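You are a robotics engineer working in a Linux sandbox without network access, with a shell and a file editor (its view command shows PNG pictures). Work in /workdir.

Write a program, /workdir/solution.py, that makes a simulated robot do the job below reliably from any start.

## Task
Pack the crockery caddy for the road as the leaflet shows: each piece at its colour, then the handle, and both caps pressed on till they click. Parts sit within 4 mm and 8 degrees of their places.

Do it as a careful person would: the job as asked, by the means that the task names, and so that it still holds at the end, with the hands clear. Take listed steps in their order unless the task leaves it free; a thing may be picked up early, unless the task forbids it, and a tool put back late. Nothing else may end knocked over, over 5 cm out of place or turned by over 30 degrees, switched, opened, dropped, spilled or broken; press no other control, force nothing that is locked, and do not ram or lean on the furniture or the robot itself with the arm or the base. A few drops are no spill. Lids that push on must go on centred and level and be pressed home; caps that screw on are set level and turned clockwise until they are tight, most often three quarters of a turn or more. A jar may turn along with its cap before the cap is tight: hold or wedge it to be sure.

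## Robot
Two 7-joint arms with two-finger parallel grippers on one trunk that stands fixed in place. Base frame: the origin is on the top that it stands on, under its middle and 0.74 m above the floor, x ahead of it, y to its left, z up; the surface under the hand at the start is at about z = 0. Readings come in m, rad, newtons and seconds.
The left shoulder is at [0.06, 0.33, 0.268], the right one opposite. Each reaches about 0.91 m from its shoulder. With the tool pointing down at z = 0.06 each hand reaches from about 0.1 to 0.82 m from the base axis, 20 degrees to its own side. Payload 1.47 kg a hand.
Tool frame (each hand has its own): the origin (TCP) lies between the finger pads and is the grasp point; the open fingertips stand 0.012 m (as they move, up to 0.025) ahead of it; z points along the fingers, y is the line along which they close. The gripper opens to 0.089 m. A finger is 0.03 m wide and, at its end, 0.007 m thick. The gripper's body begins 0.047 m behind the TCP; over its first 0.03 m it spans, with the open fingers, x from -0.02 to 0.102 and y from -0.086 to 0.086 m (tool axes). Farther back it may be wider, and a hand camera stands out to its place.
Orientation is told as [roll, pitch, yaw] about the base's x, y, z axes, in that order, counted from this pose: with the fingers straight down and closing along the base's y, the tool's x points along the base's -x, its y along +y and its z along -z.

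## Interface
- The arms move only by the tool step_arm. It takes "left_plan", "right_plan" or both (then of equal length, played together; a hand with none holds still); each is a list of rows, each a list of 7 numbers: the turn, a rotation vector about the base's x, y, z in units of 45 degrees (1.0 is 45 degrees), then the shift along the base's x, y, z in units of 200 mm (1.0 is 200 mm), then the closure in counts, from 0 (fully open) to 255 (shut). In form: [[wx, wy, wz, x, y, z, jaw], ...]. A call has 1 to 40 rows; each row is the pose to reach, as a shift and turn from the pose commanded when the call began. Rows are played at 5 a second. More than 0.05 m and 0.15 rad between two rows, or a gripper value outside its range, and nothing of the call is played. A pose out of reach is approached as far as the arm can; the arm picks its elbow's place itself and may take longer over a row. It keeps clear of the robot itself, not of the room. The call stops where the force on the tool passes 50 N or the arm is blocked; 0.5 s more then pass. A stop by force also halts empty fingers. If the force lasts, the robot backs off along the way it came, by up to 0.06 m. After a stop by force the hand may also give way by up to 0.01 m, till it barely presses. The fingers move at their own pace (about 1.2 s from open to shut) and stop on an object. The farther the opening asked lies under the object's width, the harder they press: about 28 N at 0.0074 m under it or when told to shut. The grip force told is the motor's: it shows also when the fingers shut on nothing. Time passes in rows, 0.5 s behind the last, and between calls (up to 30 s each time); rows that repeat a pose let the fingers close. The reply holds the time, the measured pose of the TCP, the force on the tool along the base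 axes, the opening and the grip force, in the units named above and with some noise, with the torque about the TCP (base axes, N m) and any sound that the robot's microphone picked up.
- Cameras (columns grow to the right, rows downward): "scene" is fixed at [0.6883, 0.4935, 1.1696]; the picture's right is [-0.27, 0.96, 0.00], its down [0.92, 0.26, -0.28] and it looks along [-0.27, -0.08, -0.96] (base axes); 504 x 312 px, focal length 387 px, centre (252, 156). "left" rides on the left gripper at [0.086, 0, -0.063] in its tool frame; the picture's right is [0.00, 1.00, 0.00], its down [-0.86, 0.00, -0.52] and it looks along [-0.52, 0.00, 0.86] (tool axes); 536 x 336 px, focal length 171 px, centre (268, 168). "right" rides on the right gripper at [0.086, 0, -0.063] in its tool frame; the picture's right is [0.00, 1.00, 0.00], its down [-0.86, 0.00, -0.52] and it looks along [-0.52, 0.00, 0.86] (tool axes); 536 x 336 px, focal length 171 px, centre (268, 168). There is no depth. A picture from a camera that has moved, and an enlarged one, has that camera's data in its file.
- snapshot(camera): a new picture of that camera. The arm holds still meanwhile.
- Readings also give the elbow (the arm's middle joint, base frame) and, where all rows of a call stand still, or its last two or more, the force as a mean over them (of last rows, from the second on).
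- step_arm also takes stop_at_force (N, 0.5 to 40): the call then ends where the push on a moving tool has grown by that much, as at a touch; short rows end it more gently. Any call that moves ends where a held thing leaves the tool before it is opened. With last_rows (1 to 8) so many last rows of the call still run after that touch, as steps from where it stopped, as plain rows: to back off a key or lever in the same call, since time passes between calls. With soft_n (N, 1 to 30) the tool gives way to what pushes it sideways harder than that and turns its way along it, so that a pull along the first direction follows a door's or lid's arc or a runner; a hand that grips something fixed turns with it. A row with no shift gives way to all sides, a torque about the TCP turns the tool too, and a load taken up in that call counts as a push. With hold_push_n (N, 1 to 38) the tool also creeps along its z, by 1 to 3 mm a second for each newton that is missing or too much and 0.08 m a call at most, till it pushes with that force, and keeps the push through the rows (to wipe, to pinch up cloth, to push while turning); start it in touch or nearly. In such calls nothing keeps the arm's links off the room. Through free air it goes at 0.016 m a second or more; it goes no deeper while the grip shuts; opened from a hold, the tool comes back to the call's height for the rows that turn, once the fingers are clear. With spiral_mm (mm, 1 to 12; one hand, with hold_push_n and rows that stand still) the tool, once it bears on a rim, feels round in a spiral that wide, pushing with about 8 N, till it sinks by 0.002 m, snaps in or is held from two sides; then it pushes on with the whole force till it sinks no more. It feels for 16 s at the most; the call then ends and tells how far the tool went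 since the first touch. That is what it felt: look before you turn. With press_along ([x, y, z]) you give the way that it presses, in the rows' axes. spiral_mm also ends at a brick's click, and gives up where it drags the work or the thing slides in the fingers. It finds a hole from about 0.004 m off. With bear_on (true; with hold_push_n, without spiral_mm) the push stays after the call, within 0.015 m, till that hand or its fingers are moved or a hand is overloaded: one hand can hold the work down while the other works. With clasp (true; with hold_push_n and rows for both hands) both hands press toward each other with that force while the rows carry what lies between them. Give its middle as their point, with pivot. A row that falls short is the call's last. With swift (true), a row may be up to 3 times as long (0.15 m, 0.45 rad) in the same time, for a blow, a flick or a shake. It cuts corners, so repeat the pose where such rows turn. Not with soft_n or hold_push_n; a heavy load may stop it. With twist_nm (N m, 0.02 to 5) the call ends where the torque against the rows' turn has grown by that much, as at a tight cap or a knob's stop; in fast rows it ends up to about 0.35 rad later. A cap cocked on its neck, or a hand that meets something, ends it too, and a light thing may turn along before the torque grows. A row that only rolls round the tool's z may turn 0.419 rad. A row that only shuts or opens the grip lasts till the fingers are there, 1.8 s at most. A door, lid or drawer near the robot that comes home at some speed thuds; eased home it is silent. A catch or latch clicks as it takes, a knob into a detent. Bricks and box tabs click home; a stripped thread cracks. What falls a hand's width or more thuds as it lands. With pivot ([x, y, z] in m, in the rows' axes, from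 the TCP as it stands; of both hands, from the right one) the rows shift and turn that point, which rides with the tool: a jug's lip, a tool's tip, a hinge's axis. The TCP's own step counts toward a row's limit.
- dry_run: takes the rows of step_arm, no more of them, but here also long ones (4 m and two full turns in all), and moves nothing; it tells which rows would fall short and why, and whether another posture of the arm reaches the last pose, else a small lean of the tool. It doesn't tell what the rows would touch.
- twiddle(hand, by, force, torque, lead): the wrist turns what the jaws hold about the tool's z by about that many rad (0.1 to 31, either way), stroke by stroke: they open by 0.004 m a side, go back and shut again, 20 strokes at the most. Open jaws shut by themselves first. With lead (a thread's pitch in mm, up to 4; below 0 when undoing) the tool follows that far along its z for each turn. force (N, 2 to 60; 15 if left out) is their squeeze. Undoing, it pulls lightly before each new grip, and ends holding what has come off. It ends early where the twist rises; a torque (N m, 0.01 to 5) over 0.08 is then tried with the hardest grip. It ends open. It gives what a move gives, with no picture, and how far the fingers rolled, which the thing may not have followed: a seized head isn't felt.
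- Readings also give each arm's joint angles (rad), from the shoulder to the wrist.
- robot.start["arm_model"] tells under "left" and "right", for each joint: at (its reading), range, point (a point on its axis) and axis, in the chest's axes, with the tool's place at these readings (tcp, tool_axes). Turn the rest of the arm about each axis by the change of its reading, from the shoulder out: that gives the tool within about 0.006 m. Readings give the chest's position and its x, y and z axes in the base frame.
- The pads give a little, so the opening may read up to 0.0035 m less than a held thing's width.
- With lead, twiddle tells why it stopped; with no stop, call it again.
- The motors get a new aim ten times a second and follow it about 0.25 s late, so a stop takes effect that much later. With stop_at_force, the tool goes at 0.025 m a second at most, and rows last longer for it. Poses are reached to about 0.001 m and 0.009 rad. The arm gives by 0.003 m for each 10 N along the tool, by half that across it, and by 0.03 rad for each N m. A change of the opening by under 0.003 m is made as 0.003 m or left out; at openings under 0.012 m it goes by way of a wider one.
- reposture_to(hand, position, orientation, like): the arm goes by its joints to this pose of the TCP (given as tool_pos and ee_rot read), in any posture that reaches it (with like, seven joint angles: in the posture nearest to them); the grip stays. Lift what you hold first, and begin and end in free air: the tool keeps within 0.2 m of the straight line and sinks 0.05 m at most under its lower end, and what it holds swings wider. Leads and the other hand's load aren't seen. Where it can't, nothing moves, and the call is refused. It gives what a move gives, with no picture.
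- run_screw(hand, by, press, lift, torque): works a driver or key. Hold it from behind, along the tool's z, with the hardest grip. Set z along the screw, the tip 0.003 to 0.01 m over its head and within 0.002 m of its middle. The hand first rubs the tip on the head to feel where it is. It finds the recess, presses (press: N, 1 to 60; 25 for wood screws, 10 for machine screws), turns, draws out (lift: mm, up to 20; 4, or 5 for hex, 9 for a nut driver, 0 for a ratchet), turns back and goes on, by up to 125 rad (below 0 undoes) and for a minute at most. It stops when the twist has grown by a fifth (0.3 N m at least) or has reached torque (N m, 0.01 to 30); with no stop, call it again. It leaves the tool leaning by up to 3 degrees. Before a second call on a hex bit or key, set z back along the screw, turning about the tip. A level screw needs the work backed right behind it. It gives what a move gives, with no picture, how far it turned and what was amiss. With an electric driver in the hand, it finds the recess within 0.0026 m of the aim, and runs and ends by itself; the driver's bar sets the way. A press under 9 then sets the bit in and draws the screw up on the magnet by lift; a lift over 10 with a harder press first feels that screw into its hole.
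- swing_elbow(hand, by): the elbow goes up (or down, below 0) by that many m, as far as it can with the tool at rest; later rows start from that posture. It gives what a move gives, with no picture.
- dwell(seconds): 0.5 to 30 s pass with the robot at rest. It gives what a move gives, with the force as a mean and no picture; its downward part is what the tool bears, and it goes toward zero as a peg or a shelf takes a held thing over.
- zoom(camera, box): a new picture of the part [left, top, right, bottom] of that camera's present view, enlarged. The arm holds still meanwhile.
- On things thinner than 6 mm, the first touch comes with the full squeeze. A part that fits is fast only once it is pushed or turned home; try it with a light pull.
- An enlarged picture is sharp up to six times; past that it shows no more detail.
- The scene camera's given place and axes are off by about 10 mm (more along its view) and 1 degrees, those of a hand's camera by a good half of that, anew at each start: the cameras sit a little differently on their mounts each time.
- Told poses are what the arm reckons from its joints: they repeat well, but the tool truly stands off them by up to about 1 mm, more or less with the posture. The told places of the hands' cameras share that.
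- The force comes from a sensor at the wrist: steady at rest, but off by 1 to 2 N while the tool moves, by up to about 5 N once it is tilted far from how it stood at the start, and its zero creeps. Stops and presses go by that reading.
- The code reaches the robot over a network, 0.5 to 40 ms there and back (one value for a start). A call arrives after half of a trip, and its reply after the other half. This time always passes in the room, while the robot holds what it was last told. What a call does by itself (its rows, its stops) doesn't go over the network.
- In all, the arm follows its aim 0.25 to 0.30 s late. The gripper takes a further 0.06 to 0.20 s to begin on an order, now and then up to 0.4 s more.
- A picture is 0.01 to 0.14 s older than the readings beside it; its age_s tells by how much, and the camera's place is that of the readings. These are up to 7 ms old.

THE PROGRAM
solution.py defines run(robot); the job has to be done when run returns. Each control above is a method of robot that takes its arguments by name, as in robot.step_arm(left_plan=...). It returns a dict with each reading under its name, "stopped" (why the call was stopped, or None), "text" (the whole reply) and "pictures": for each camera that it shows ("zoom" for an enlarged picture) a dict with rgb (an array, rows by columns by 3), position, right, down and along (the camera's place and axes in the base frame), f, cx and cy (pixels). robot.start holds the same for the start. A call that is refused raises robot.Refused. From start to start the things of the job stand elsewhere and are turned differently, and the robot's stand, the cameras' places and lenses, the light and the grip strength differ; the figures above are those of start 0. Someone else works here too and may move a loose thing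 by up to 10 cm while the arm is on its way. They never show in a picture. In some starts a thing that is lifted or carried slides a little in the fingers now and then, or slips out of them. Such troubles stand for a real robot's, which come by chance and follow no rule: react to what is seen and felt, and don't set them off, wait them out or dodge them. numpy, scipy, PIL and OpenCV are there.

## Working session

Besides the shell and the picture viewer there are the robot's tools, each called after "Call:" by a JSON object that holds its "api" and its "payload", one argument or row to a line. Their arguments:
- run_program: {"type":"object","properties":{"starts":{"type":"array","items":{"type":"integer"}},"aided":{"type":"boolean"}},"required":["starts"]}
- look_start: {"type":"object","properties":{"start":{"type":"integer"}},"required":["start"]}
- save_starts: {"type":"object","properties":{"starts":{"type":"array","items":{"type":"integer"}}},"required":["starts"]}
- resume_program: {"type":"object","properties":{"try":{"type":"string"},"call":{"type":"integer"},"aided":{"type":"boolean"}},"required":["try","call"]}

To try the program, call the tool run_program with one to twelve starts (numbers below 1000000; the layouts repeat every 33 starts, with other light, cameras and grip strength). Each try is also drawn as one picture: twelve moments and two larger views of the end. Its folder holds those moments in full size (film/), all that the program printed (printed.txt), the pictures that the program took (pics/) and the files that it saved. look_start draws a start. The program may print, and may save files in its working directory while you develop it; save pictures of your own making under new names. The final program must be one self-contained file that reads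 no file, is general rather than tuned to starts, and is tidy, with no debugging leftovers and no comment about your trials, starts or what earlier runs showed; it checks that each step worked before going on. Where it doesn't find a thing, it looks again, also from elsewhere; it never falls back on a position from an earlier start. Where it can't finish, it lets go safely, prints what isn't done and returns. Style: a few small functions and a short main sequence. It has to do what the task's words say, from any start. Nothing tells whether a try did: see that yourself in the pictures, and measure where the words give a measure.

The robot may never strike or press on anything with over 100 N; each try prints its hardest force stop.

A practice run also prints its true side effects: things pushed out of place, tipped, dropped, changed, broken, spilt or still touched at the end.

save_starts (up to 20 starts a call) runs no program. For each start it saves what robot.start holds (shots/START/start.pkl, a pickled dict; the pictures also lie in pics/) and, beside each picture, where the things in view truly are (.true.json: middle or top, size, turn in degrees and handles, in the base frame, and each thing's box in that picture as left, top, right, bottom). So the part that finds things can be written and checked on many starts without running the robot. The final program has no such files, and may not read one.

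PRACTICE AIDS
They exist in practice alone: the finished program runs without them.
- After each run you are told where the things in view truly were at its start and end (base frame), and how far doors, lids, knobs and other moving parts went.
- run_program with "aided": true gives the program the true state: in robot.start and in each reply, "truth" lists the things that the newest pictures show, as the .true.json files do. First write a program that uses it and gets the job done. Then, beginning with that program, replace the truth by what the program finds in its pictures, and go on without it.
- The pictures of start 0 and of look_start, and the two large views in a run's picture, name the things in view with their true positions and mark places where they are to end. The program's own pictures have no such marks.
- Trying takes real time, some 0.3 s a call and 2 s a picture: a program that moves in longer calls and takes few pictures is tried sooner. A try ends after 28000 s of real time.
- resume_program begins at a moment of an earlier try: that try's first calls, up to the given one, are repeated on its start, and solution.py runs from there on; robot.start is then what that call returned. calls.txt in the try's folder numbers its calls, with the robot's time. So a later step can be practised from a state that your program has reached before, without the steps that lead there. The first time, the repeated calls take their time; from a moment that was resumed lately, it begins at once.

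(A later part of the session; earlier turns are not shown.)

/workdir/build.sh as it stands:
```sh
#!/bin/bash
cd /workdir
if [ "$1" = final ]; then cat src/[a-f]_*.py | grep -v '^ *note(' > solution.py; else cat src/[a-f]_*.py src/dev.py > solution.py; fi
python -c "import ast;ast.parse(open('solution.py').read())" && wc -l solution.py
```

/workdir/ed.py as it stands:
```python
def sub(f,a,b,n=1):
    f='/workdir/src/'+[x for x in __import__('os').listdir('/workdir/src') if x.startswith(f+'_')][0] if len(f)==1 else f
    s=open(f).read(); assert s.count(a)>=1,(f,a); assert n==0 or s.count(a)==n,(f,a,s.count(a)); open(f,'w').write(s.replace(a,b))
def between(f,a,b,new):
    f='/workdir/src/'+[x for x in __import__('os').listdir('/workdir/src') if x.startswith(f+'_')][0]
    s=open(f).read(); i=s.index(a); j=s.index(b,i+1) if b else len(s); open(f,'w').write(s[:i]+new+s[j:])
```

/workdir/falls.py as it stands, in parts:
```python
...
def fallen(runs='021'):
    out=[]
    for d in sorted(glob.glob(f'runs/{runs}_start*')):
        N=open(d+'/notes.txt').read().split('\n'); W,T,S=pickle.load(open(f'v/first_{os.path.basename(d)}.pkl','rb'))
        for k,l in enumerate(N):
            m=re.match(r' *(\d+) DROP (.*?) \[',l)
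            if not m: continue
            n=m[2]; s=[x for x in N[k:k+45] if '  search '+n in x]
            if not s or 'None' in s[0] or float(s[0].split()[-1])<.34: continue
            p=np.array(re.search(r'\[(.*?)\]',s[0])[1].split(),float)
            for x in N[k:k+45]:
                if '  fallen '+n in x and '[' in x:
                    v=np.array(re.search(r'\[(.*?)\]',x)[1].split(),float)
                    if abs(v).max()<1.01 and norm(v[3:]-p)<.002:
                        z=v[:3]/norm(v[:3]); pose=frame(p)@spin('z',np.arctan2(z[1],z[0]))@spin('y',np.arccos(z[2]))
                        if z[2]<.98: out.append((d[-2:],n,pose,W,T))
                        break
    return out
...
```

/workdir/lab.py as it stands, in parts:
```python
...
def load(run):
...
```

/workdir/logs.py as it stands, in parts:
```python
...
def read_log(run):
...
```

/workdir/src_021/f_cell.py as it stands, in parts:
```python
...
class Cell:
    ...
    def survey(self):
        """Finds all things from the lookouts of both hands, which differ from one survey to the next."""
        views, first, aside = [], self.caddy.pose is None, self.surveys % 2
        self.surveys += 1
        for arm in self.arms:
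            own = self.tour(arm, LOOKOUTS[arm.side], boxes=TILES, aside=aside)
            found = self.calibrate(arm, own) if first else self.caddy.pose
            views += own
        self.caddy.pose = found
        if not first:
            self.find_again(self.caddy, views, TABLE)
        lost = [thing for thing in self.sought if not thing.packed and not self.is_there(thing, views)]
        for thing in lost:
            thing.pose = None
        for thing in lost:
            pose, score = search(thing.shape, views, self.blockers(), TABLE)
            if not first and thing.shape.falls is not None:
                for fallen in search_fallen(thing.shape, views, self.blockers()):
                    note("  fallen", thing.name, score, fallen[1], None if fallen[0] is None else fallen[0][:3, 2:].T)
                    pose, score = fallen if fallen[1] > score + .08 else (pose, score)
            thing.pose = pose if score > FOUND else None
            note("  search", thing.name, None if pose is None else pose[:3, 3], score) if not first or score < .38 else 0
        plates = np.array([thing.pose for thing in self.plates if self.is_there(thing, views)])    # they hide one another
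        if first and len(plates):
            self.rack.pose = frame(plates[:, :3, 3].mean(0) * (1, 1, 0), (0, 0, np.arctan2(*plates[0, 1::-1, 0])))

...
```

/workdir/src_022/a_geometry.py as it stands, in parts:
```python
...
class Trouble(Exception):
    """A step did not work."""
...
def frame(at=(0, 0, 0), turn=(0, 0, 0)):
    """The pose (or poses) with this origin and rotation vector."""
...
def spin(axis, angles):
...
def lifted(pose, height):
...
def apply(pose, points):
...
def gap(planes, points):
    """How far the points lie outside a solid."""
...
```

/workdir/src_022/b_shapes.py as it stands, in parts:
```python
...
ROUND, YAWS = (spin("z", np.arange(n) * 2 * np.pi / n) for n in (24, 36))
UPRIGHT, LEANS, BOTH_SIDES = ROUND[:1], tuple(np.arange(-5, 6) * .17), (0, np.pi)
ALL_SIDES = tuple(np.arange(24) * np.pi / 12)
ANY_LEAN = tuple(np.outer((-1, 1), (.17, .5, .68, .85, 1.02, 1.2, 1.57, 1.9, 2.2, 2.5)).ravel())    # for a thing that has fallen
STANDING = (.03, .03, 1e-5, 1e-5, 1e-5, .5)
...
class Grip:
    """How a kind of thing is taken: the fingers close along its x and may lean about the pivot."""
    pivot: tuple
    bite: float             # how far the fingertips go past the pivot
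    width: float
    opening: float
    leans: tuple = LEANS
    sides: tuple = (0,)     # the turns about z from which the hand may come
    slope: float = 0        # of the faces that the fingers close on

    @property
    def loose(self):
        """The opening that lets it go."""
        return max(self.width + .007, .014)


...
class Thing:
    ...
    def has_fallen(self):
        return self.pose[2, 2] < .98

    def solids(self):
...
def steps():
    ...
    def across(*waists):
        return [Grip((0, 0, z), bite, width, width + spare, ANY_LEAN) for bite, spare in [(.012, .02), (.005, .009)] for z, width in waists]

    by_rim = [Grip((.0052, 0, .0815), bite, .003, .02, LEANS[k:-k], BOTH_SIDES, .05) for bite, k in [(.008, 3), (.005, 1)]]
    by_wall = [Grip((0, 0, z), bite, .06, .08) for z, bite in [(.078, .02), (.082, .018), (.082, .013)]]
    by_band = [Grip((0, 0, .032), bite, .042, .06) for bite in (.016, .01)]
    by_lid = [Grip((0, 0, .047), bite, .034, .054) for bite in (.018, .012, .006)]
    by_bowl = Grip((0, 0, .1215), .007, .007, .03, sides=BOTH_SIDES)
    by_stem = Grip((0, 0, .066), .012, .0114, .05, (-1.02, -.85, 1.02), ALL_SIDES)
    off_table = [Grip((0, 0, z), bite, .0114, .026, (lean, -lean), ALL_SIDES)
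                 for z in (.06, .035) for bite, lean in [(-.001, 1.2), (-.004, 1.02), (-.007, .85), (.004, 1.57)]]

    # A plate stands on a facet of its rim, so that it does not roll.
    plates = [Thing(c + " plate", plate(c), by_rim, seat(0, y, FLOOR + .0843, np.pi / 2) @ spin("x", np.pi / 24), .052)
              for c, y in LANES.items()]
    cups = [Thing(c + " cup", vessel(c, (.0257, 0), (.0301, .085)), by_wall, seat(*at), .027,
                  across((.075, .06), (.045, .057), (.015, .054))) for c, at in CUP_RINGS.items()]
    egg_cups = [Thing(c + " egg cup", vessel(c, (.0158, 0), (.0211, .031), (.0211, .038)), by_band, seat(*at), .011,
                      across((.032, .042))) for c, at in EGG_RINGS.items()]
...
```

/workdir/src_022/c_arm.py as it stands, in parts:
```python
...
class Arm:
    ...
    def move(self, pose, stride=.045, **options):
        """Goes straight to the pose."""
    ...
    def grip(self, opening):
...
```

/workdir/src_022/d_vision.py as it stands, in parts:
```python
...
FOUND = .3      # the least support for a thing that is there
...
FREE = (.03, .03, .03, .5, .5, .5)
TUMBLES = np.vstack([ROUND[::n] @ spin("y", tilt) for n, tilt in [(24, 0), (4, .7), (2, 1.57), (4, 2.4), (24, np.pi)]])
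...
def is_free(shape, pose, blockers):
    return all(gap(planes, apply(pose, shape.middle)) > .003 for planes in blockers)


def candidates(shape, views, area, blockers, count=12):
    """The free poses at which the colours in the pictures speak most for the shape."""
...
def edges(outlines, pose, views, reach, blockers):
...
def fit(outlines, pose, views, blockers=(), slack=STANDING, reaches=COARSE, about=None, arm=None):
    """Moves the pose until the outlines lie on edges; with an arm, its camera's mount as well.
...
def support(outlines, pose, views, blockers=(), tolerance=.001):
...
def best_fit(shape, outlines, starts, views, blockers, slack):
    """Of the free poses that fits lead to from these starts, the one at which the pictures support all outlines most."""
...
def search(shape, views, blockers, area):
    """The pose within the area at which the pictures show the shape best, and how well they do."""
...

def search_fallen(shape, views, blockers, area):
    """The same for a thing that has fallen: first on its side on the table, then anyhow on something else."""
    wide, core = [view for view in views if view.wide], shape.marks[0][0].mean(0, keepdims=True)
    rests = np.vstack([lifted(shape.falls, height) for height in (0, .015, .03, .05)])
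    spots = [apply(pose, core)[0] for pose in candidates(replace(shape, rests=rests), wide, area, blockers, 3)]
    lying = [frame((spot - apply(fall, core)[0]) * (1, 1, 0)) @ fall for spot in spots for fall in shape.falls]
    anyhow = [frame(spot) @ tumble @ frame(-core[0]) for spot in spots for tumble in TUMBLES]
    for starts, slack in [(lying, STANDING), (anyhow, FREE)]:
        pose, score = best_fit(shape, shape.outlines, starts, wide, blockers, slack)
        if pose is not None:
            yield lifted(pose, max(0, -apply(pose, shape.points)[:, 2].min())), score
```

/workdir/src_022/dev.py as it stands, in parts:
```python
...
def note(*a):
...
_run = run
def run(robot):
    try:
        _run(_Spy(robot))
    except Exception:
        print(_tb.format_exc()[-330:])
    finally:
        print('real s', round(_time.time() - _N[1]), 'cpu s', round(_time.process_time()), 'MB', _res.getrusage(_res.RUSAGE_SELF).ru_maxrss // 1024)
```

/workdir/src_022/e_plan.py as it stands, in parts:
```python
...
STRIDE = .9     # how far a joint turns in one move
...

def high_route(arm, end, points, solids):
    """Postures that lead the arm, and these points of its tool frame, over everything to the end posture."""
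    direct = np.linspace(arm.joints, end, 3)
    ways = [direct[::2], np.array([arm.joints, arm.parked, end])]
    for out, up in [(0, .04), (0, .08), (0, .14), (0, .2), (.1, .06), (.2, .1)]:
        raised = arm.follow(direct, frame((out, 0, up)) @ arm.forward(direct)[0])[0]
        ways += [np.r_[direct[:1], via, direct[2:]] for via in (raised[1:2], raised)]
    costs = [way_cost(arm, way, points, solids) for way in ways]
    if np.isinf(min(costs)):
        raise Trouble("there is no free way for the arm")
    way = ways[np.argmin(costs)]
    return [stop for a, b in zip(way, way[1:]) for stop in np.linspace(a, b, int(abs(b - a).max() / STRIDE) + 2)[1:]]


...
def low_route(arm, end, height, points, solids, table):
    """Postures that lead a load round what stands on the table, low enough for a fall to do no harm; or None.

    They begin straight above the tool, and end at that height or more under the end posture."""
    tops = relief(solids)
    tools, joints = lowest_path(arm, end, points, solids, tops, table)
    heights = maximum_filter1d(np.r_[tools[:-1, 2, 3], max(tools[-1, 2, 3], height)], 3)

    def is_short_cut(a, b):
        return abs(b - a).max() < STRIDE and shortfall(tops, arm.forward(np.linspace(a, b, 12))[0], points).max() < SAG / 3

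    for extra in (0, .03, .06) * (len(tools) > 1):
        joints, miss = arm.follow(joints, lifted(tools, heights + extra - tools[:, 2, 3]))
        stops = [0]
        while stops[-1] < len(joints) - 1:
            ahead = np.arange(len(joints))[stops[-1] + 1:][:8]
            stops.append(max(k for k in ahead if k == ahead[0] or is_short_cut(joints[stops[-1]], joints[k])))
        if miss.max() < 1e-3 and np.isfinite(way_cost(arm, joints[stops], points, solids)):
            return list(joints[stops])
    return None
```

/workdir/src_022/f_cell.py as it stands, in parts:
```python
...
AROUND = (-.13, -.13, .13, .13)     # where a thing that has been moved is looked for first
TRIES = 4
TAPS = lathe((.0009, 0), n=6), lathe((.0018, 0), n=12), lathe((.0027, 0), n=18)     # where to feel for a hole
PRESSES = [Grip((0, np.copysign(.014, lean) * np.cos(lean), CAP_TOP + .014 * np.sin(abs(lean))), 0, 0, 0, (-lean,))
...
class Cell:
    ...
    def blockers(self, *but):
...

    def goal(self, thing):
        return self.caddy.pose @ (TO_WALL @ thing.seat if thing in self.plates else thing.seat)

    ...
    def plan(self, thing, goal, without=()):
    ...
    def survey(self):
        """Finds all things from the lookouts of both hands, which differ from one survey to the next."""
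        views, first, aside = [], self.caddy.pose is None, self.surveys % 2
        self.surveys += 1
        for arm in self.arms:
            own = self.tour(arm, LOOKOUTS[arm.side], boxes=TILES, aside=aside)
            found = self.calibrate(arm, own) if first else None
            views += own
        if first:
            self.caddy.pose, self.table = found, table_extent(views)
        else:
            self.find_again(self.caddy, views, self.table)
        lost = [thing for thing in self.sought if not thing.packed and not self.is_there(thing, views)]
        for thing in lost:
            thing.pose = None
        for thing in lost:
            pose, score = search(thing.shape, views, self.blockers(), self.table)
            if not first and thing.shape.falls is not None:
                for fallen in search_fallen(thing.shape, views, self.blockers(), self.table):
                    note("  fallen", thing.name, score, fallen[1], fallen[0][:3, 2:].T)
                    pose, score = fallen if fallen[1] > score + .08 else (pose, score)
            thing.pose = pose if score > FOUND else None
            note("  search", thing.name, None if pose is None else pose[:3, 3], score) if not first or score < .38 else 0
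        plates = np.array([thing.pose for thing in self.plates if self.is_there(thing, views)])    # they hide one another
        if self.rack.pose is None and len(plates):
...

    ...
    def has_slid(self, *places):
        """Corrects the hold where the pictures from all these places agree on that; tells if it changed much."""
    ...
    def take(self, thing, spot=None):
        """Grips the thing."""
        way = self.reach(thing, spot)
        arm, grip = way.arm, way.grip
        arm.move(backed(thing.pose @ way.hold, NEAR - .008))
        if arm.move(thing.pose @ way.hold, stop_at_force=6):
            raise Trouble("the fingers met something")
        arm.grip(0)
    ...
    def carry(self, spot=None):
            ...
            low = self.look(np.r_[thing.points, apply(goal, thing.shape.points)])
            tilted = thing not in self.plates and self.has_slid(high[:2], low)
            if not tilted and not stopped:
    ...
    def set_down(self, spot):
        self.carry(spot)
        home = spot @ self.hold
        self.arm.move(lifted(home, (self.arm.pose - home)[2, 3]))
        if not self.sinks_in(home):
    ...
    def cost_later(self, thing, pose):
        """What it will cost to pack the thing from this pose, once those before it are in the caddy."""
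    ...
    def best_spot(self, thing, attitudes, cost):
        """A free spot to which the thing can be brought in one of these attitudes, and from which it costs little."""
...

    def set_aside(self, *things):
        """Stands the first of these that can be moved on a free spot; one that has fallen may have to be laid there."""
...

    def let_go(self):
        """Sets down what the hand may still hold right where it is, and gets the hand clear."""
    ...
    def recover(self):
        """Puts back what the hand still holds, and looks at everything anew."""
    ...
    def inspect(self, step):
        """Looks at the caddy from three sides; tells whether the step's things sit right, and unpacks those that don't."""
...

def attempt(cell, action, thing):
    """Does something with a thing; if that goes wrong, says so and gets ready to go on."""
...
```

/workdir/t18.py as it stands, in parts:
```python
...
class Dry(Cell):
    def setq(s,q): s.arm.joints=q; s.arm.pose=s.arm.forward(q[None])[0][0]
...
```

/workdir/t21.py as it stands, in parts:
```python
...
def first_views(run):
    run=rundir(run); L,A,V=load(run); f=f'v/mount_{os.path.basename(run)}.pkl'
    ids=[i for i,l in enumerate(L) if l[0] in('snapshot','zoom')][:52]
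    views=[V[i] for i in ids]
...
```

View /workdir/v/a.png

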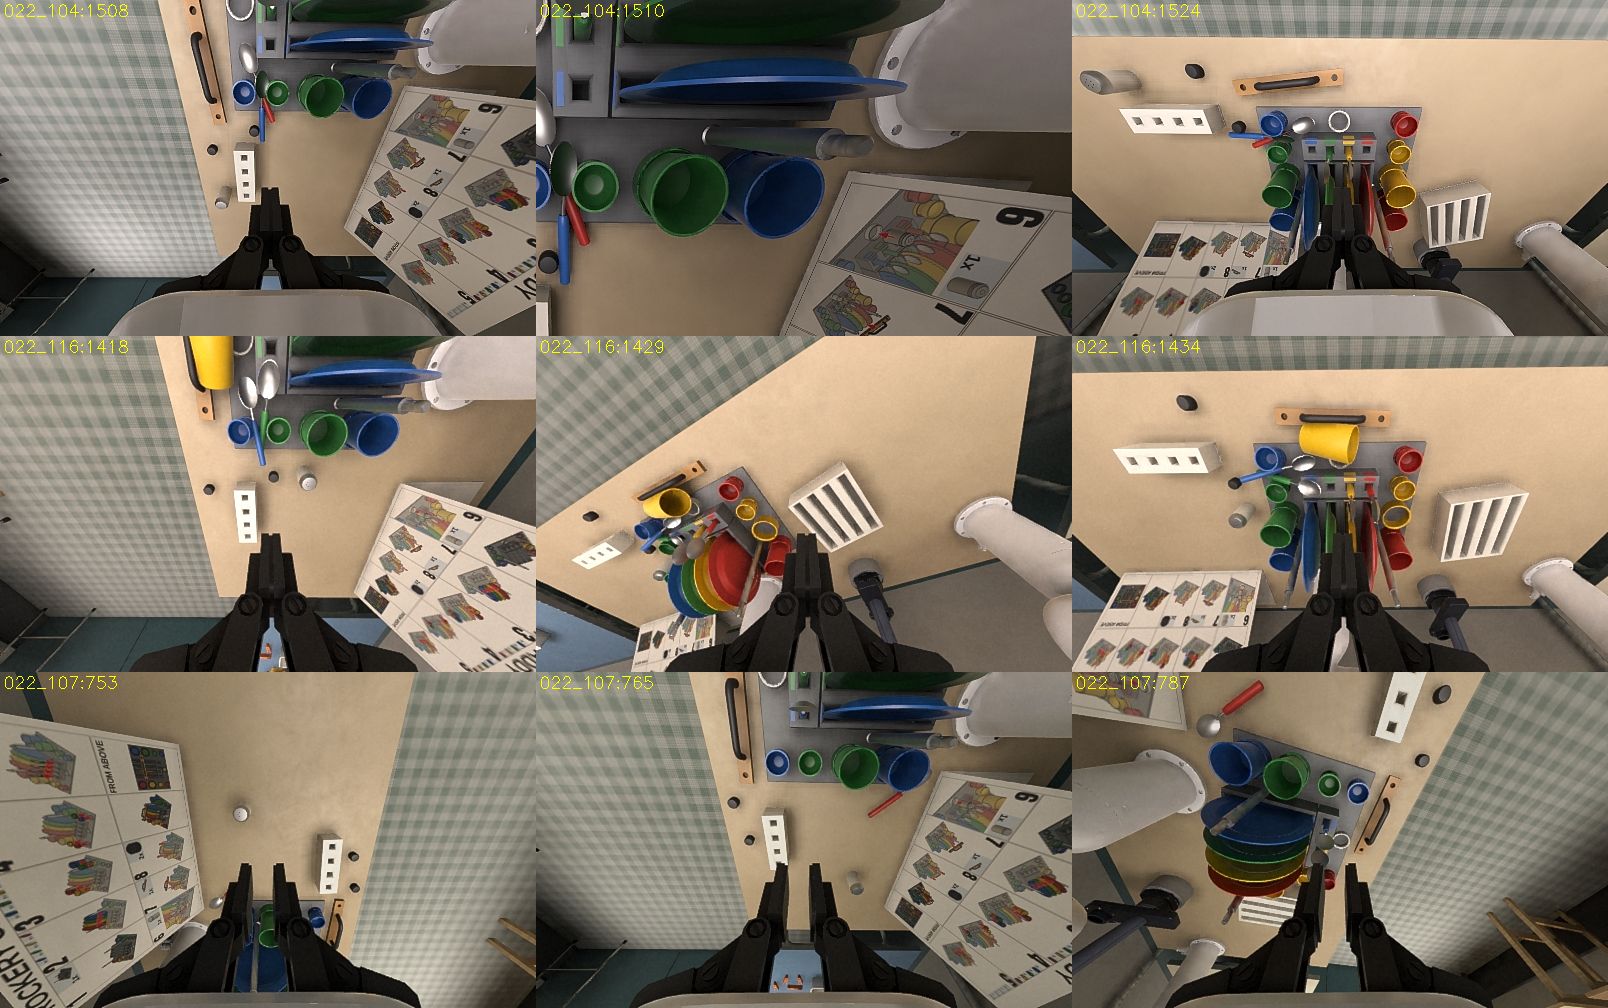

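```bash
cd /workdir; export OMP_NUM_THREADS=1; (timeout 560 python t26.py 022_100 022_104 022_105 022_107 > /tmp/a.txt 2>&1 &); timeout 560 python t26.py 022_109 022_111 022_113 022_116 2>&1 | cut -c1-80; sleep 5; cut -c1-80 /tmp/a.txt; cat worlds.py | head -50
```

```text
09 red plate 0.48 yellow plate 0.50 red cup 0.53 BAD red plate 5 yellow plate 5 
11 red plate 0.46 red cup 0.47 leaflet 0.48 BAD red plate 5 yellow plate 5 green
13 red plate 0.52 yellow cup 0.54 green plate 0.56 BAD red plate 6 yellow plate 
16 red plate 0.48 yellow plate 0.49 yellow cup 0.53 BAD red plate 6 yellow plate
00 red plate 0.50 leaflet 0.50 blue cup 0.51 BAD red plate 6 yellow plate 7 gree
04 red plate 0.42 yellow plate 0.42 green plate 0.43 BAD red plate 6 yellow plat
05 red cup 0.40 yellow plate 0.41 green cup 0.41 BAD red plate 6 yellow plate 6 
07 red plate 0.47 red cup 0.49 yellow plate 0.49 BAD red plate 6 yellow plate 6 
from lab import *
def world(s):
    for f in sorted(glob.glob(f'v/cal_*_start{s}.pkl'))[::-1]: return pickle.load(open(f,'rb'))[1]
    W=pickle.load(open(f'v/world{s}.pkl','rb')); T=truth(s)
    W['spoon stand']=W['stand']
    for n in W:
        if n.endswith(' spoon'): W[n]=frame(W[n][:3,3],(0,0,np.radians(T[n]['yaw'])))
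    c=np.mean([W[k+' plate'][:3,3] for k in COLOURS],0); W['plate rack']=frame((c[0],c[1],0),(0,0,np.radians(yaw(W['red plate']))))
    return W
def cell_for(W,s=0):
    c=Cell(types.SimpleNamespace(start=pickle.load(open(f'shots/{s}/start.pkl','rb'))))
    for t in [c.caddy,c.rack]+c.sought: t.pose=W[t.name]
    return c
def plot(c,title=''):
    I=np.full((620,760,3),235,np.uint8); P=lambda p:np.c_[(p[:,1]+.32)*600,(p[:,0]+.2)*750].astype(np.int32)
    P=lambda p:np.c_[(p[:,1]+.3)*620,(p[:,0]+.12)*620].astype(np.int32)
    col=dict(red=(0,0,220),yellow=(0,190,230),green=(0,160,0),blue=(220,80,0))
    for t in [c.caddy]+c.sought:
        for X,_ in t.shape.outlines: cv2.polylines(I,[cv2.convexHull(P(apply(t.pose,X)))],True,col.get(t.name.split()[0],(60,60,60)),1)
    cv2.circle(I,tuple(P(np.array([[.06,.33]]))[0].tolist()),38,(0,0,0)); cv2.putText(I,title,(3,16),0,.6,(0,0,0))
    return I[:460]
if __name__=='__main__':
    mont([plot(cell_for(world(s)),str(s)) for s in (0,1,2,3,4,5,6,7,9,10,11)],'v/a.png',3,.8)
```

```bash
cd /workdir; export OMP_NUM_THREADS=1; cat > bench.py <<'EOF'
"""Benchmark of fallen things: every distinct fallen pose that a survey had to find."""
from t21 import *
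import re, lab; lab.note=lambda *a:None
def cases():
    if os.path.exists('v/bench.pkl'): return pickle.load(open('v/bench.pkl','rb'))
    out=[]
    for d in sorted(glob.glob('runs/02[1-9]_start*')+glob.glob('runs/01[89]_start*')):
        if not os.path.exists(f'v/first_{os.path.basename(d)}.pkl'): continue
        L=read_log(d); seen=[]
        for l in open(d+'/notes.txt'):
            m=re.match(r' *(\d+)   search (.*?) (\[|None)',l)
            if not m or int(m[1])<100 or 'plate' in m[2]: continue
            i,n=int(m[1]),m[2]; ids=[j for j in range(i+1) if L[j][0] in('snapshot','zoom')][-52:]
            T={}
            for j in range(i+1):
                for t in L[j][2].get('truth',[]): T[t['name'].replace('picnic ','')]=t
            if n not in T or T[n].get('tilt',0)<12 or T[n]['centre'][2]<-.05: continue
            if any(a==n and norm(np.subtract(c,T[n]['centre']))<.004 for a,c in seen): continue
            seen.append((n,T[n]['centre'])); out.append((d,i,n,ids,T))
    pickle.dump(out,open('v/bench.pkl','wb')); return out
_c={}
def scene(case,cls=Cell):
    d,i,n,ids,T=case
    if d not in _c:
        _c.clear(); L,A,V=load(d); cal,_=pickle.load(open(f'v/mount_{os.path.basename(d)}.pkl','rb'))
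        for k,(g,m) in cal.items(): A[k].gain,A[k].mount=g,m
        _c[d]=L,A,V
    L,A,V=_c[d]; W,table,_=pickle.load(open(f'v/first_{os.path.basename(d)}.pkl','rb'))
    c=cls(types.SimpleNamespace(start=L[0][2])); c.table=table
    for a in c.arms: a.joints=a.parked
    for t in [c.caddy,c.rack]+c.sought: t.pose=W[t.name]
    for t in c.parts:
        if t.name==n: target=t; t.pose=None
        elif t.name in T:
            at=np.array(T[t.name]['centre'])
            if norm(apply(c.goal(t),t.shape.middle)[0]-at)<.012: t.pose,t.packed=c.goal(t),True
            elif T[t.name].get('tilt',0)>8 and t not in c.plates: t.pose=None
            elif norm(t.middle-at)>.012: t.pose=frame((at-t.middle)*(1,1,0))@t.pose
    return c,target,(lambda:[V[j] for j in ids])
if __name__=='__main__':
    C=cases(); print(len(C),'cases'); res={}
    part,of=int(sys.argv[1]),int(sys.argv[2])
    for k,case in enumerate(C):
        if (k*of)//len(C)!=part or len(sys.argv)>3 and str(k) not in sys.argv[3:]: continue
        c,t,views=scene(case); views=views(); t0=time.process_time(); T=case[4][t.name]
        pose,score=search(t.shape,views,c.blockers(),c.table); kind='up'
        for kd,f in zip(('lie','free'),search_fallen(t.shape,views,c.blockers(),c.table)):
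            if f[1]>score+.08: (pose,score),kind=f,kd
        res[k]=pose if score>FOUND else None
        e=1000*norm(apply(pose,t.shape.middle)[0]-T['centre']) if pose is not None else 999; a=np.degrees(np.arccos(pose[2,2]))-T['tilt'] if pose is not None else 99
        print(k,case[0][5:].replace('start',''),t.name,'t%d z%d'%(T['tilt'],1000*T['centre'][2]),kind,'%.2f'%score,'e%.0f a%.0f'%(e,a),'%.0fs'%(time.process_time()-t0),'BAD'*int(e>6 or abs(a)>6 or score<FOUND),flush=True)
    if len(sys.argv)==3: pickle.dump(res,open(f'v/bench_res{part}.pkl','wb'))
EOF
python -c "
import bench; print(len(bench.cases()))"; (timeout 570 python bench.py 0 2 > /tmp/b0.txt 2>&1 &); timeout 560 python bench.py 1 2 > /tmp/b1.txt 2>&1; sleep 8; cat /tmp/b0.txt /tmp/b1.txt | grep -c .; grep -h -E "BAD|Err|cases" /tmp/b0.txt /tmp/b1.txt
```

```text
93
32
93 cases
93 cases
52 021_73 yellow egg cup t78 z19 free 0.47 e12 a-45 22s BAD
```

```bash
cd /workdir; export OMP_NUM_THREADS=1; cat /tmp/b0.txt /tmp/b1.txt | cut -c1-70 | head -40; nohup python bench.py 0 2 > /tmp/b0.txt 2>&1 & nohup python bench.py 1 2 > /tmp/b1.txt 2>&1 &
```

```text
93 cases
0 018_16 red cup t87 z28 lie 0.52 e2 a0 22s 
1 019_42 blue cup t87 z28 free 0.67 e4 a3 19s 
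2 019_45 yellow spoon t89 z15 free 0.73 e2 a1 50s 
3 019_46 blue cup t87 z28 lie 0.45 e1 a0 23s 
4 019_46 red spoon t90 z6 lie 0.52 e1 a0 37s 
5 019_46 green spoon t90 z6 lie 0.55 e1 a-0 40s 
6 019_46 blue spoon t90 z6 lie 0.66 e2 a0 34s 
7 019_50 red cup t172 z46 free 0.58 e0 a1 30s 
8 019_50 red cup t171 z46 free 0.56 e1 a2 31s 
9 021_67 blue cup t87 z28 lie 0.45 e2 a0 28s 
10 021_67 green cup t87 z28 lie 0.45 e2 a0 27s 
11 021_67 yellow egg cup t78 z19 lie 0.45 e2 a2 28s 
12 021_67 red spoon t90 z6 lie 0.61 e2 a0 47s 
13 021_67 yellow spoon t71 z29 free 0.49 e2 a1 48s 
14 021_67 green spoon t90 z6 lie 0.56 e1 a-0 38s 
15 021_68 red cup t94 z32 free 0.52 e3 a3 30s 
93 cases
47 021_73 red cup t55 z59 free 0.55 e1 a1 34s 
48 021_73 red cup t87 z28 lie 0.49 e1 a0 32s 
49 021_73 blue cup t87 z28 lie 0.41 e2 a0 26s 
50 021_73 green cup t87 z28 lie 0.50 e1 a0 28s 
51 021_73 yellow spoon t90 z6 lie 0.65 e2 a0 41s 
52 021_73 yellow egg cup t78 z19 free 0.47 e12 a-45 22s BAD
53 021_73 green spoon t90 z6 lie 0.76 e1 a0 45s 
54 021_73 blue spoon t87 z10 free 0.69 e3 a-3 44s 
55 021_73 yellow spoon t90 z15 free 0.66 e2 a-2 44s 
56 021_76 red cup t34 z49 free 0.66 e1 a-2 30s 
57 021_76 yellow egg cup t78 z19 lie 0.45 e2 a2 29s 
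58 021_76 green egg cup t22 z31 free 0.64 e1 a-2 26s 
59 021_76 red spoon t90 z6 lie 0.55 e1 a0 49s 
60 021_76 yellow spoon t87 z10 free 0.64 e3 a-2 49s 
```

```bash
cd /workdir; cat > /tmp/e2.py <<'EOF'
from ed import *
# steps of a route no longer than a stride
sub('e','''    way = ways[np.argmin(costs)]
    return [stop for a, b in zip(way, way[1:]) for stop in np.linspace(a, b, int(abs(b - a).max() / STRIDE) + 2)[1:]]
''','''    return in_strides(ways[np.argmin(costs)])
''')
sub('e','def high_route(','''def in_strides(way):
    """The postures after the first one, with more between those that lie too far apart."""
    return [stop for a, b in zip(way, way[1:]) for stop in np.linspace(a, b, int(abs(b - a).max() / STRIDE) + 2)[1:]]


def high_route(''')
sub('e','            return list(joints[stops])','            return [joints[0], *in_strides(joints[stops])]')
# the fingertips may touch the table
sub('f','''        if arm.move(thing.pose @ way.hold, stop_at_force=6):
            raise''','''        if arm.move(thing.pose @ way.hold, stop_at_force=6) and (arm.pose - thing.pose @ way.hold)[2, 3] > .003:
            raise''')
EOF
python /tmp/e2.py; sleep 560; grep -h -E "BAD|Err" /tmp/b0.txt /tmp/b1.txt; cat /tmp/b0.txt /tmp/b1.txt | wc -l
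```

```text
52 021_73 yellow egg cup t78 z19 free 0.47 e12 a-45 23s BAD
32
```

```bash
sleep 570; cat /tmp/b0.txt /tmp/b1.txt | wc -l
```

```text
63
```

```bash
sleep 500; grep -h -E "BAD|Err" /tmp/b0.txt /tmp/b1.txt; cat /tmp/b0.txt /tmp/b1.txt | wc -l; pgrep -f bench.py
```

```text
18 021_68 red spoon t100 z17 free 0.65 e8 a1 47s BAD
19 021_68 green spoon t42 z101 up 0.30 e531 a-42 41s BAD
20 021_68 blue spoon t49 z281 up 0.25 e211 a-49 36s BAD
21 021_69 red cup t88 z28 lie 0.44 e8 a-1 24s BAD
38 021_71 blue spoon t96 z12 lie 0.43 e6 a-6 41s BAD
39 021_71 blue spoon t97 z13 free 0.56 e6 a-1 42s BAD
42 021_71 green cup t47 z59 lie 0.20 e45 a40 23s BAD
43 021_71 red spoon t90 z6 lie 0.34 e265 a-0 36s BAD
45 021_71 green spoon t91 z58 free 0.44 e8 a4 34s BAD
46 021_71 blue spoon t96 z14 lie 0.28 e62 a-6 36s BAD
52 021_73 yellow egg cup t78 z19 free 0.47 e12 a-45 23s BAD
84 022_109 blue spoon t87 z18 free 0.46 e13 a-2 44s BAD
90
2010
```

```bash
cd /workdir; pgrep -f bench.py; grep -h -E "BAD|Err" /tmp/b0.txt /tmp/b1.txt; cat /tmp/b0.txt /tmp/b1.txt | wc -l; tail -12 /tmp/b1.txt; ls v/bench*; grep -n "in_strides" src/*.py; grep -n "> .003" src/f_cell.py
```

```text
18 021_68 red spoon t100 z17 free 0.65 e8 a1 47s BAD
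19 021_68 green spoon t42 z101 up 0.30 e531 a-42 41s BAD
20 021_68 blue spoon t49 z281 up 0.25 e211 a-49 36s BAD
21 021_69 red cup t88 z28 lie 0.44 e8 a-1 24s BAD
38 021_71 blue spoon t96 z12 lie 0.43 e6 a-6 41s BAD
39 021_71 blue spoon t97 z13 free 0.56 e6 a-1 42s BAD
42 021_71 green cup t47 z59 lie 0.20 e45 a40 23s BAD
43 021_71 red spoon t90 z6 lie 0.34 e265 a-0 36s BAD
45 021_71 green spoon t91 z58 free 0.44 e8 a4 34s BAD
46 021_71 blue spoon t96 z14 lie 0.28 e62 a-6 36s BAD
52 021_73 yellow egg cup t78 z19 free 0.47 e12 a-45 23s BAD
84 022_109 blue spoon t87 z18 free 0.46 e13 a-2 44s BAD
89 022_116 yellow cup t68 z44 free 0.46 e3 a42 31s BAD
92 022_116 blue spoon t101 z28 free 0.43 e25 a7 44s BAD
95
81 022_109 yellow cup t86 z29 lie 0.55 e2 a1 35s 
82 022_109 green cup t87 z28 free 0.60 e4 a4 28s 
83 022_109 yellow spoon t90 z6 lie 0.59 e0 a-0 44s 
84 022_109 blue spoon t87 z18 free 0.46 e13 a-2 44s BAD
85 022_111 yellow spoon t90 z6 lie 0.59 e2 a-0 35s 
86 022_111 yellow spoon t90 z6 lie 0.57 e1 a0 41s 
87 022_111 yellow spoon t90 z6 lie 0.57 e2 a0 46s 
88 022_113 blue spoon t90 z6 lie 0.72 e0 a-0 44s 
89 022_116 yellow cup t68 z44 free 0.46 e3 a42 31s BAD
90 022_116 green cup t87 z28 lie 0.48 e2 a0 29s 
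91 022_116 green spoon t68 z41 free 0.66 e2 a-3 41s 
92 022_116 blue spoon t101 z28 free 0.43 e25 a7 44s BAD
v/bench.pkl
v/bench_res0.pkl
v/bench_res1.pkl
src/e_plan.py:155:def in_strides(way):
src/e_plan.py:170:    return in_strides(ways[np.argmin(costs)])
src/e_plan.py:234:            return [joints[0], *in_strides(joints[stops])]
248:        if arm.move(thing.pose @ way.hold, stop_at_force=6) and (arm.pose - thing.pose @ way.hold)[2, 3] > .003:
```

```bash
cd /workdir; export OMP_NUM_THREADS=1; cat > /tmp/e3.py <<'EOF'
from ed import *
between('d','def search_fallen(',None,'''def search_fallen(shape, views, blockers, area):
    """The same for a thing that has fallen: first on its side on the table, then anyhow on something else."""
    wide, core = [view for view in views if view.wide], shape.marks[0][0].mean(0, keepdims=True)
    rests = np.vstack([lifted(shape.falls, height) for height in (0, .015, .03, .05)])
    spots = [apply(pose, core)[0] for pose in candidates(replace(shape, rests=rests), wide, area, blockers, 3)]
    lying = [frame((spot - apply(fall, core)[0]) * (1, 1, 0)) @ fall for spot in spots for fall in shape.falls]
    yield best_fit(shape, shape.outlines, lying, wide, blockers, STANDING)

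    plain, rolls = (shape.outlines, UPRIGHT) if shape.doubts is None else (shape.outlines[:1], shape.doubts[::3])
    anyhow = [frame(spot) @ tumble @ frame(-core[0]) for spot in spots for tumble in TUMBLES]
    pose, _ = best_fit(shape, plain, anyhow, wide, blockers, FREE)
    if pose is not None:    # either end may be up
        middle = frame((0, 0, np.ptp(np.vstack([points for points, _ in plain])[:, 2]) / 2))
        twins = np.vstack([pose @ middle @ spin("y", turn) @ inv(middle) @ rolls for turn in (0, np.pi)])
        pose, score = best_fit(shape, shape.outlines, twins, wide, blockers, FREE)
        yield (pose, score) if pose is None else (lifted(pose, max(0, -apply(pose, shape.points)[:, 2].min())), score)
''')
sub('f','fallen[0][:3, 2:].T','None if fallen[0] is None else fallen[0][:3, 2:].T')
EOF
python /tmp/e3.py; (timeout 570 python bench.py 0 1 18 21 38 39 45 2 13 1 > /tmp/c0.txt 2>&1 &); timeout 560 python bench.py 0 1 52 84 89 92 91 54 55 60 56 > /tmp/c1.txt 2>&1; sleep 5; cat /tmp/c0.txt /tmp/c1.txt
```

```text
93 cases
1 019_42 blue cup t87 z28 free 0.67 e4 a3 17s 
2 019_45 yellow spoon t89 z15 free 0.73 e2 a1 41s 
13 021_67 yellow spoon t71 z29 free 0.59 e3 a-3 42s 
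18 021_68 red spoon t100 z17 free 0.77 e1 a1 38s 
21 021_69 red cup t88 z28 lie 0.44 e8 a-1 23s BAD
38 021_71 blue spoon t96 z12 free 0.63 e2 a2 34s 
39 021_71 blue spoon t97 z13 free 0.68 e3 a2 31s 
45 021_71 green spoon t91 z58 free 0.58 e2 a0 31s 
93 cases
52 021_73 yellow egg cup t78 z19 free 0.45 e11 a-48 20s BAD
54 021_73 blue spoon t87 z10 free 0.71 e1 a0 38s 
55 021_73 yellow spoon t90 z15 free 0.70 e1 a1 40s 
56 021_76 red cup t34 z49 free 0.65 e1 a-2 29s 
60 021_76 yellow spoon t87 z10 free 0.68 e3 a1 40s 
84 022_109 blue spoon t87 z18 free 0.62 e69 a7 39s BAD
89 022_116 yellow cup t68 z44 free 0.64 e1 a-0 26s 
91 022_116 green spoon t68 z41 free 0.66 e1 a-0 36s 
92 022_116 blue spoon t101 z28 free 0.55 e69 a-23 35s BAD
```

```bash
cd /workdir; export OMP_NUM_THREADS=1; cat > t33.py <<'EOF'
from bench import *
for k in map(int,sys.argv[1:]):
    case=cases()[k]; c,t,views=scene(case); views=views(); T=case[4][t.name]; shape=t.shape; bl=c.blockers(); wide=[v for v in views if v.wide]
    pose,score=list(search_fallen(shape,views,bl,c.table))[-1]; print(k,T,score)
    middle=frame((0,0,.038))
    for turn in (0,np.pi):
        for tw in pose@middle@spin('y',turn)@inv(middle)@shape.doubts[::6]:
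            p=fit(shape.outlines,tw,wide,bl,FREE)
            print(turn,'e%.0f'%(1000*norm(apply(p,shape.middle)[0]-T['centre'])),'free',is_free(shape,p,bl),'%.3f'%min(gap(q,apply(p,shape.middle))[0] for q in bl),[(round(support([o],p,wide,bl),2),len(edges([o],p,wide,.003,bl))) for o in shape.outlines])
EOF
(timeout 500 python t33.py 84 > /tmp/c0.txt 2>&1 &); timeout 500 python t33.py 92; sleep 3; cat /tmp/c0.txt
```

```text
92 {'name': 'blue picnic spoon', 'centre': [0.406, 0.417, 0.028], 'size': [0.012, 0.032, 0.146], 'yaw': -138.0, 'tilt': 101, 'foot_top_z': [0.003, 0.053]} 0.5452203533930405
0 e69 free True 0.036 [(np.float64(0.78), 98), (np.float64(0.22), 83)]
0 e68 free True 0.034 [(np.float64(0.73), 95), (np.float64(0.24), 89)]
0 e69 free True 0.035 [(np.float64(0.78), 95), (np.float64(0.18), 79)]
0 e69 free True 0.035 [(np.float64(0.77), 96), (np.float64(0.18), 94)]
3.141592653589793 e2 free False -0.002 [(np.float64(0.76), 97), (np.float64(0.51), 57)]
3.141592653589793 e1 free False -0.002 [(np.float64(0.78), 98), (np.float64(0.45), 60)]
3.141592653589793 e2 free False -0.002 [(np.float64(0.74), 98), (np.float64(0.59), 79)]
3.141592653589793 e1 free False -0.002 [(np.float64(0.77), 97), (np.float64(0.61), 75)]
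84 {'name': 'blue picnic spoon', 'centre': [0.511, 0.281, 0.018], 'size': [0.012, 0.032, 0.146], 'yaw': 61.0, 'tilt': 87, 'foot_top_z': [0.005, 0.031]} 0.6184782281082968
0 e69 free True 0.006 [(np.float64(0.8), 134), (np.float64(0.15), 55)]
0 e68 free True 0.006 [(np.float64(0.79), 133), (np.float64(0.02), 33)]
0 e68 free True 0.006 [(np.float64(0.79), 133), (np.float64(0.08), 44)]
0 e68 free True 0.006 [(np.float64(0.79), 133), (np.float64(0.04), 29)]
3.141592653589793 e1 free False 0.002 [(np.float64(0.78), 134), (np.float64(0.6), 97)]
3.141592653589793 e2 free False 0.001 [(np.float64(0.76), 132), (np.float64(0.38), 93)]
3.141592653589793 e3 free False 0.002 [(np.float64(0.68), 134), (np.float64(0.6), 96)]
3.141592653589793 e2 free False 0.002 [(np.float64(0.75), 134), (np.float64(0.37), 89)]
```

```bash
cd /workdir; export OMP_NUM_THREADS=1; cat > /tmp/e4.py <<'EOF'
from ed import *
sub('d','''    return all(gap(planes, apply(pose, shape.middle)) > .003 for planes in blockers)''',
'''    """Whether nothing else is there. A thing that has fallen may lie in a hollow that the solids leave out."""
    return all(gap(planes, apply(pose, shape.middle)) > (.003 if pose[2, 2] > .98 else -.006) for planes in blockers)''')
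EOF
python /tmp/e4.py; nohup python bench.py 0 2 > /tmp/b0.txt 2>&1 & nohup python bench.py 1 2 > /tmp/b1.txt 2>&1 & sleep 1; cat t31.py
```

```text
from falls import *
F=fallen()
for k in map(int,sys.argv[1:]):
    run,n,pose,W,T=F[k]; c,t=setup(Cell,n,pose,W,T); print(k,n,pose[:3,3],pose[:3,2],'rack',W['plate rack'][:2,3],yaw(W['plate rack']))
    w=c.plan(t,t.pose); print('  takeable',w and w.cost)
    named=[(o.name+str(i),p) for o in [c.caddy,c.rack]+c.sought if o is not t for i,p in enumerate(o.solids())]+[('table',ROOM[0])]
    for g in t.rescues+list(t.grips):
        tools=(pose@t.shape.alike@grasps(g)[:,None]).reshape(-1,4,4); tools=tools[(tools[:,2,2]<-.3)&(abs(tools[:,2,1])<.55)]
        if not len(tools): continue
        R=np.array([np.min([gap(p,apply(backed(tools,r),hand_points(wd))).min(1) for r,wd in[(0,g.opening),(.05,g.opening),(0,g.width)]],0) for _,p in named])
        j=R.min(0).argmax(); o=np.argsort(R[:,j])[:2]
        print('  z%.0f b%.0f'%(g.pivot[2]*1000,g.bite*1000),'lean %.0f roll %.0f'%tuple(np.degrees(np.arcsin(tools[j,2,:2]))),[(named[i][0],round(float(R[i,j])*1000,1)) for i in o])
```

```bash
cd /workdir; cat > /tmp/e5.py <<'EOF'
from ed import *
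sub('b','''    slope: float = 0        # of the faces that the fingers close on
''','''    slope: float = 0        # of the faces that the fingers close on
    spare: float = .007     # how much wider they open to let go and rise past the thing
''')
sub('b','max(self.width + .007, .014)','max(self.width + self.spare, .014)')
sub('b','''        return [Grip((0, 0, z), bite, width, width + spare, ANY_LEAN) for bite, spare in [(.012, .02), (.005, .009)] for z, width in waists]''',
'''        return [Grip((0, 0, z), bite, width, width + more, ANY_LEAN, spare=.015)
                for bite, more in [(.012, .02), (.005, .009)] for z, width in waists]''')
sub('b','(-1.02, -.85, 1.02), ALL_SIDES)','(-1.02, -.85, 1.02), ALL_SIDES, spare=.03)')
sub('b','''(lean, -lean), ALL_SIDES)
                 for z in (.06, .035) for''','''(lean, -lean), ALL_SIDES, spare=.03)
                 for z in (.06, .035, .012) for''')
sub('b','''        return self.pose[2, 2] < .98
''','''        return self.shape.falls is not None and self.pose[2, 2] < .98

    @property
    def is_askew(self):
        """Whether it is tall and thin, and neither stands nor lies flat: its tilt is then too unsure to stand it up."""
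        return self.has_fallen and self.shape.alike is not ROUND and abs(self.pose[2, 2:] - self.shape.falls[0, 2, 2:]).max() > .005
''')
sub('f','''            tilted = thing not in self.plates and self.has_slid(high[:2], low)''',
'''            tilted = spot is None and thing not in self.plates and self.has_slid(high[:2], low)''')
sub('f','''        home = spot @ self.hold
''','''        home = lifted(spot @ self.hold, -.003)
''')
between('f','    def set_aside(self','    def let_go(','''    def spot_for(self, thing):
        """A free spot to stand the thing on, or else, if it has fallen, one to lay it on; or None."""
        spot, falls = None, thing.shape.falls
        if thing not in self.plates and not thing.is_askew:
            spot = self.best_spot(thing, thing.shape.stances, self.cost_later)
        if spot is None and thing.has_fallen:
            spot = self.best_spot(thing, falls[::len(falls) // 12], self.cost_to_stand)
        return spot

    def in_way(self, thing):
        """The loose things near this one that have to go before it can be taken."""
        goal = thing.pose if thing.has_fallen else self.goal(thing)
        others = [other for other in self.loose() if other is not thing]
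        others.sort(key=lambda other: min(norm((other.middle - end)[:2]) for end in (thing.middle, goal[:3, 3])))
        return [other for k, other in enumerate(others[:4]) if self.plan(thing, goal, others[:k + 1])][:1]

    def set_aside(self, thing, spot):
        note("ASIDE", thing.name, spot[:2, 3], spot[:3, 2])
        fallen = thing.has_fallen
        self.take(thing, spot)
        self.set_down(spot)
        if fallen:
            thing.pose = None
            self.survey()

''')
sub('f','''    def goal(self, thing):''','''    def loose(self):
        return [thing for thing in self.parts if thing.pose is not None and not thing.packed]

    def goal(self, thing):''')
between('f','def attempt(','def run(','''def attempt(cell, action, thing, *arguments):
    """Does something with a thing; if that goes wrong, says so and gets ready to go on."""
    try:
        action(thing, *arguments)
    except Trouble as trouble:
        note("TROUBLE", thing.name, trouble)
        print(f"{thing.name}: {trouble}")
        thing.troubles += 1
        cell.recover()


def move_one(cell, things):
    """Sets aside the first of these things that can be moved; tells whether there is one."""
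    for thing in things:
        spot = cell.spot_for(thing)
        if spot is not None:
            attempt(cell, cell.set_aside, thing, spot)
            return True
    return False


def clear_corners(cell):
    """Stands elsewhere the things that could not be reached once the caddy fills up."""
    for thing in cell.loose():
        if thing in cell.loose() and thing not in cell.plates and np.isinf(cell.cost_later(thing, thing.pose)):
            move_one(cell, [thing])


def pack_next(cell, left):
    """Picks up what has fallen, or packs one of these things, or makes room for the first, or looks for it."""
    if move_one(cell, [thing for thing in cell.loose() if thing.has_fallen and thing.troubles <= PATIENCE]):
        return
    for thing in left:
        if thing.pose is not None and not thing.has_fallen and cell.plan(thing, cell.goal(thing)):
            return attempt(cell, cell.pack, thing)
    if left[0].pose is None or not move_one(cell, cell.in_way(left[0]) + left[:1]):
        note("TROUBLE", left[0].name, "not seen" if left[0].pose is None else "no room")
        print(f"{left[0].name}: it is not to be seen, or there is no room to take it")
        left[0].troubles += 1
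        cell.survey()


def do_step(cell, step):
    """Packs the things of a step and checks that they sit right."""
    for _ in range(3 * len(step) + 2 * PATIENCE):
        left = [thing for thing in step if not thing.packed]
        if any(thing.troubles > PATIENCE for thing in left):
            break
        pack_next(cell, left)
        if all(thing.packed for thing in step) and cell.inspect(step):
            return
    raise Trouble("a step could not be finished")


''')
sub('f','TRIES = 4\n','TRIES, PATIENCE = 4, 5     # how often one move is tried, and how often a thing may give trouble\n')
EOF
python /tmp/e5.py; ./build.sh; sleep 540; cat /tmp/b0.txt /tmp/b1.txt | wc -l
```

```text
1622 solution.py
38
```

```bash
cd /workdir; python - <<'EOF'
from ed import *
sub('f','''tilted = spot is None and thing not in self.plates and self.has_slid(high[:2], low)''','''tilted = thing not in self.plates and self.origin[2, 2] > .98 and self.has_slid(high[:2], low)''')
EOF
cat > t34.py <<'EOF'
"""Offline recovery plans for the benchmark's fallen things."""
from bench import *
from t18 import Dry
class D(Dry):
    def take(s,thing,spot=None):
        way=s.plan(thing,s.goal(thing) if spot is None else spot); T=thing.pose@way.hold
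        s.acts.append('%s>%s[%s z%.0f b%.0f l%.0f r%.0f c%.0f]'%('' if thing is s.target else thing.name,'seat' if spot is None else 'up' if spot[2,2]>.9 else 'lie',way.arm.side[0],way.grip.pivot[2]*1000,way.grip.bite*1000,np.degrees(np.arcsin(T[2,0])),np.degrees(np.arcsin(T[2,1])),way.cost))
        Dry.take(s,thing,spot)
    def travel(s,posture,height=None): s.setq(posture)
    def set_aside(s,thing,spot): s.take(thing,spot); s.set_down(spot)
    def survey(s): raise Trouble('x')
def setup(k):
    R={**pickle.load(open('v/bench_res0.pkl','rb')),**pickle.load(open('v/bench_res1.pkl','rb'))}
    case=cases()[k]; c,t,_=scene(case,D); t.pose=R[k]; c.acts=[]; c.target=t
    if t.pose is None or norm(t.middle-case[4][t.name]['centre'])>.012: return None,None
    return c,t
if __name__=='__main__':
  for k in map(int,sys.argv[1:]):
    c,t=setup(k); t0=time.process_time()
    if c is None: continue
    import io,contextlib
    try:
        with contextlib.redirect_stdout(io.StringIO()):
            for _ in range(6):
                if not t.has_fallen: break
                pack_next(c,[t])
    except Trouble as e: c.acts.append('FAIL')
    print(k,t.name,*c.acts,'%.0fs'%(time.process_time()-t0),flush=True)
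EOF
sleep 570; cat /tmp/b0.txt /tmp/b1.txt | wc -l
```

```text
71
```

```bash
sleep 330; grep -h -E "BAD|Err" /tmp/b0.txt /tmp/b1.txt; cat /tmp/b0.txt /tmp/b1.txt | wc -l; grep -h "spoon t90 z6" /tmp/b0.txt /tmp/b1.txt | awk '{print $7}' | sort | uniq -c; grep -h "spoon" /tmp/b0.txt /tmp/b1.txt | grep -v "t90 z6"
```

```text
15 021_68 red cup t94 z32 lie 0.44 e4 a-7 31s BAD
19 021_68 green spoon t42 z101 free 0.51 e20 a-1 43s BAD
20 021_68 blue spoon t49 z281 free 0.41 e216 a105 36s BAD
21 021_69 red cup t88 z28 lie 0.44 e8 a-1 24s BAD
35 021_71 yellow spoon t90 z6 free 0.56 e7 a1 34s BAD
42 021_71 green cup t47 z59 free 0.29 e39 a47 22s BAD
43 021_71 red spoon t90 z6 free 0.34 e291 a-36 37s BAD
44 021_71 yellow spoon t90 z6 lie 0.31 e329 a0 39s BAD
46 021_71 blue spoon t96 z14 free 0.37 e43 a33 30s BAD
47 021_73 red cup t55 z59 free 0.53 e3 a76 27s BAD
52 021_73 yellow egg cup t78 z19 free 0.45 e11 a-48 20s BAD
91
      5 free
     21 lie
2 019_45 yellow spoon t89 z15 free 0.73 e2 a1 39s 
13 021_67 yellow spoon t71 z29 free 0.59 e3 a-3 40s 
18 021_68 red spoon t100 z17 free 0.76 e1 a1 43s 
19 021_68 green spoon t42 z101 free 0.51 e20 a-1 43s BAD
20 021_68 blue spoon t49 z281 free 0.41 e216 a105 36s BAD
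28 021_69 red spoon t81 z17 free 0.70 e2 a1 49s 
38 021_71 blue spoon t96 z12 free 0.63 e2 a2 36s 
39 021_71 blue spoon t97 z13 free 0.68 e3 a2 37s 
45 021_71 green spoon t91 z58 free 0.58 e2 a0 30s 
46 021_71 blue spoon t96 z14 free 0.37 e43 a33 30s BAD
54 021_73 blue spoon t87 z10 free 0.71 e1 a0 35s 
55 021_73 yellow spoon t90 z15 free 0.70 e1 a1 37s 
60 021_76 yellow spoon t87 z10 free 0.68 e3 a1 43s 
61 021_76 green spoon t87 z10 free 0.69 e3 a-2 43s 
63 022_100 yellow spoon t97 z56 free 0.72 e0 a1 51s 
70 022_104 red spoon t90 z15 free 0.63 e3 a-3 46s 
71 022_104 blue spoon t80 z18 free 0.64 e1 a-0 48s 
73 022_105 green spoon t84 z13 free 0.63 e2 a0 48s 
84 022_109 blue spoon t87 z18 free 0.74 e1 a-0 41s 
```

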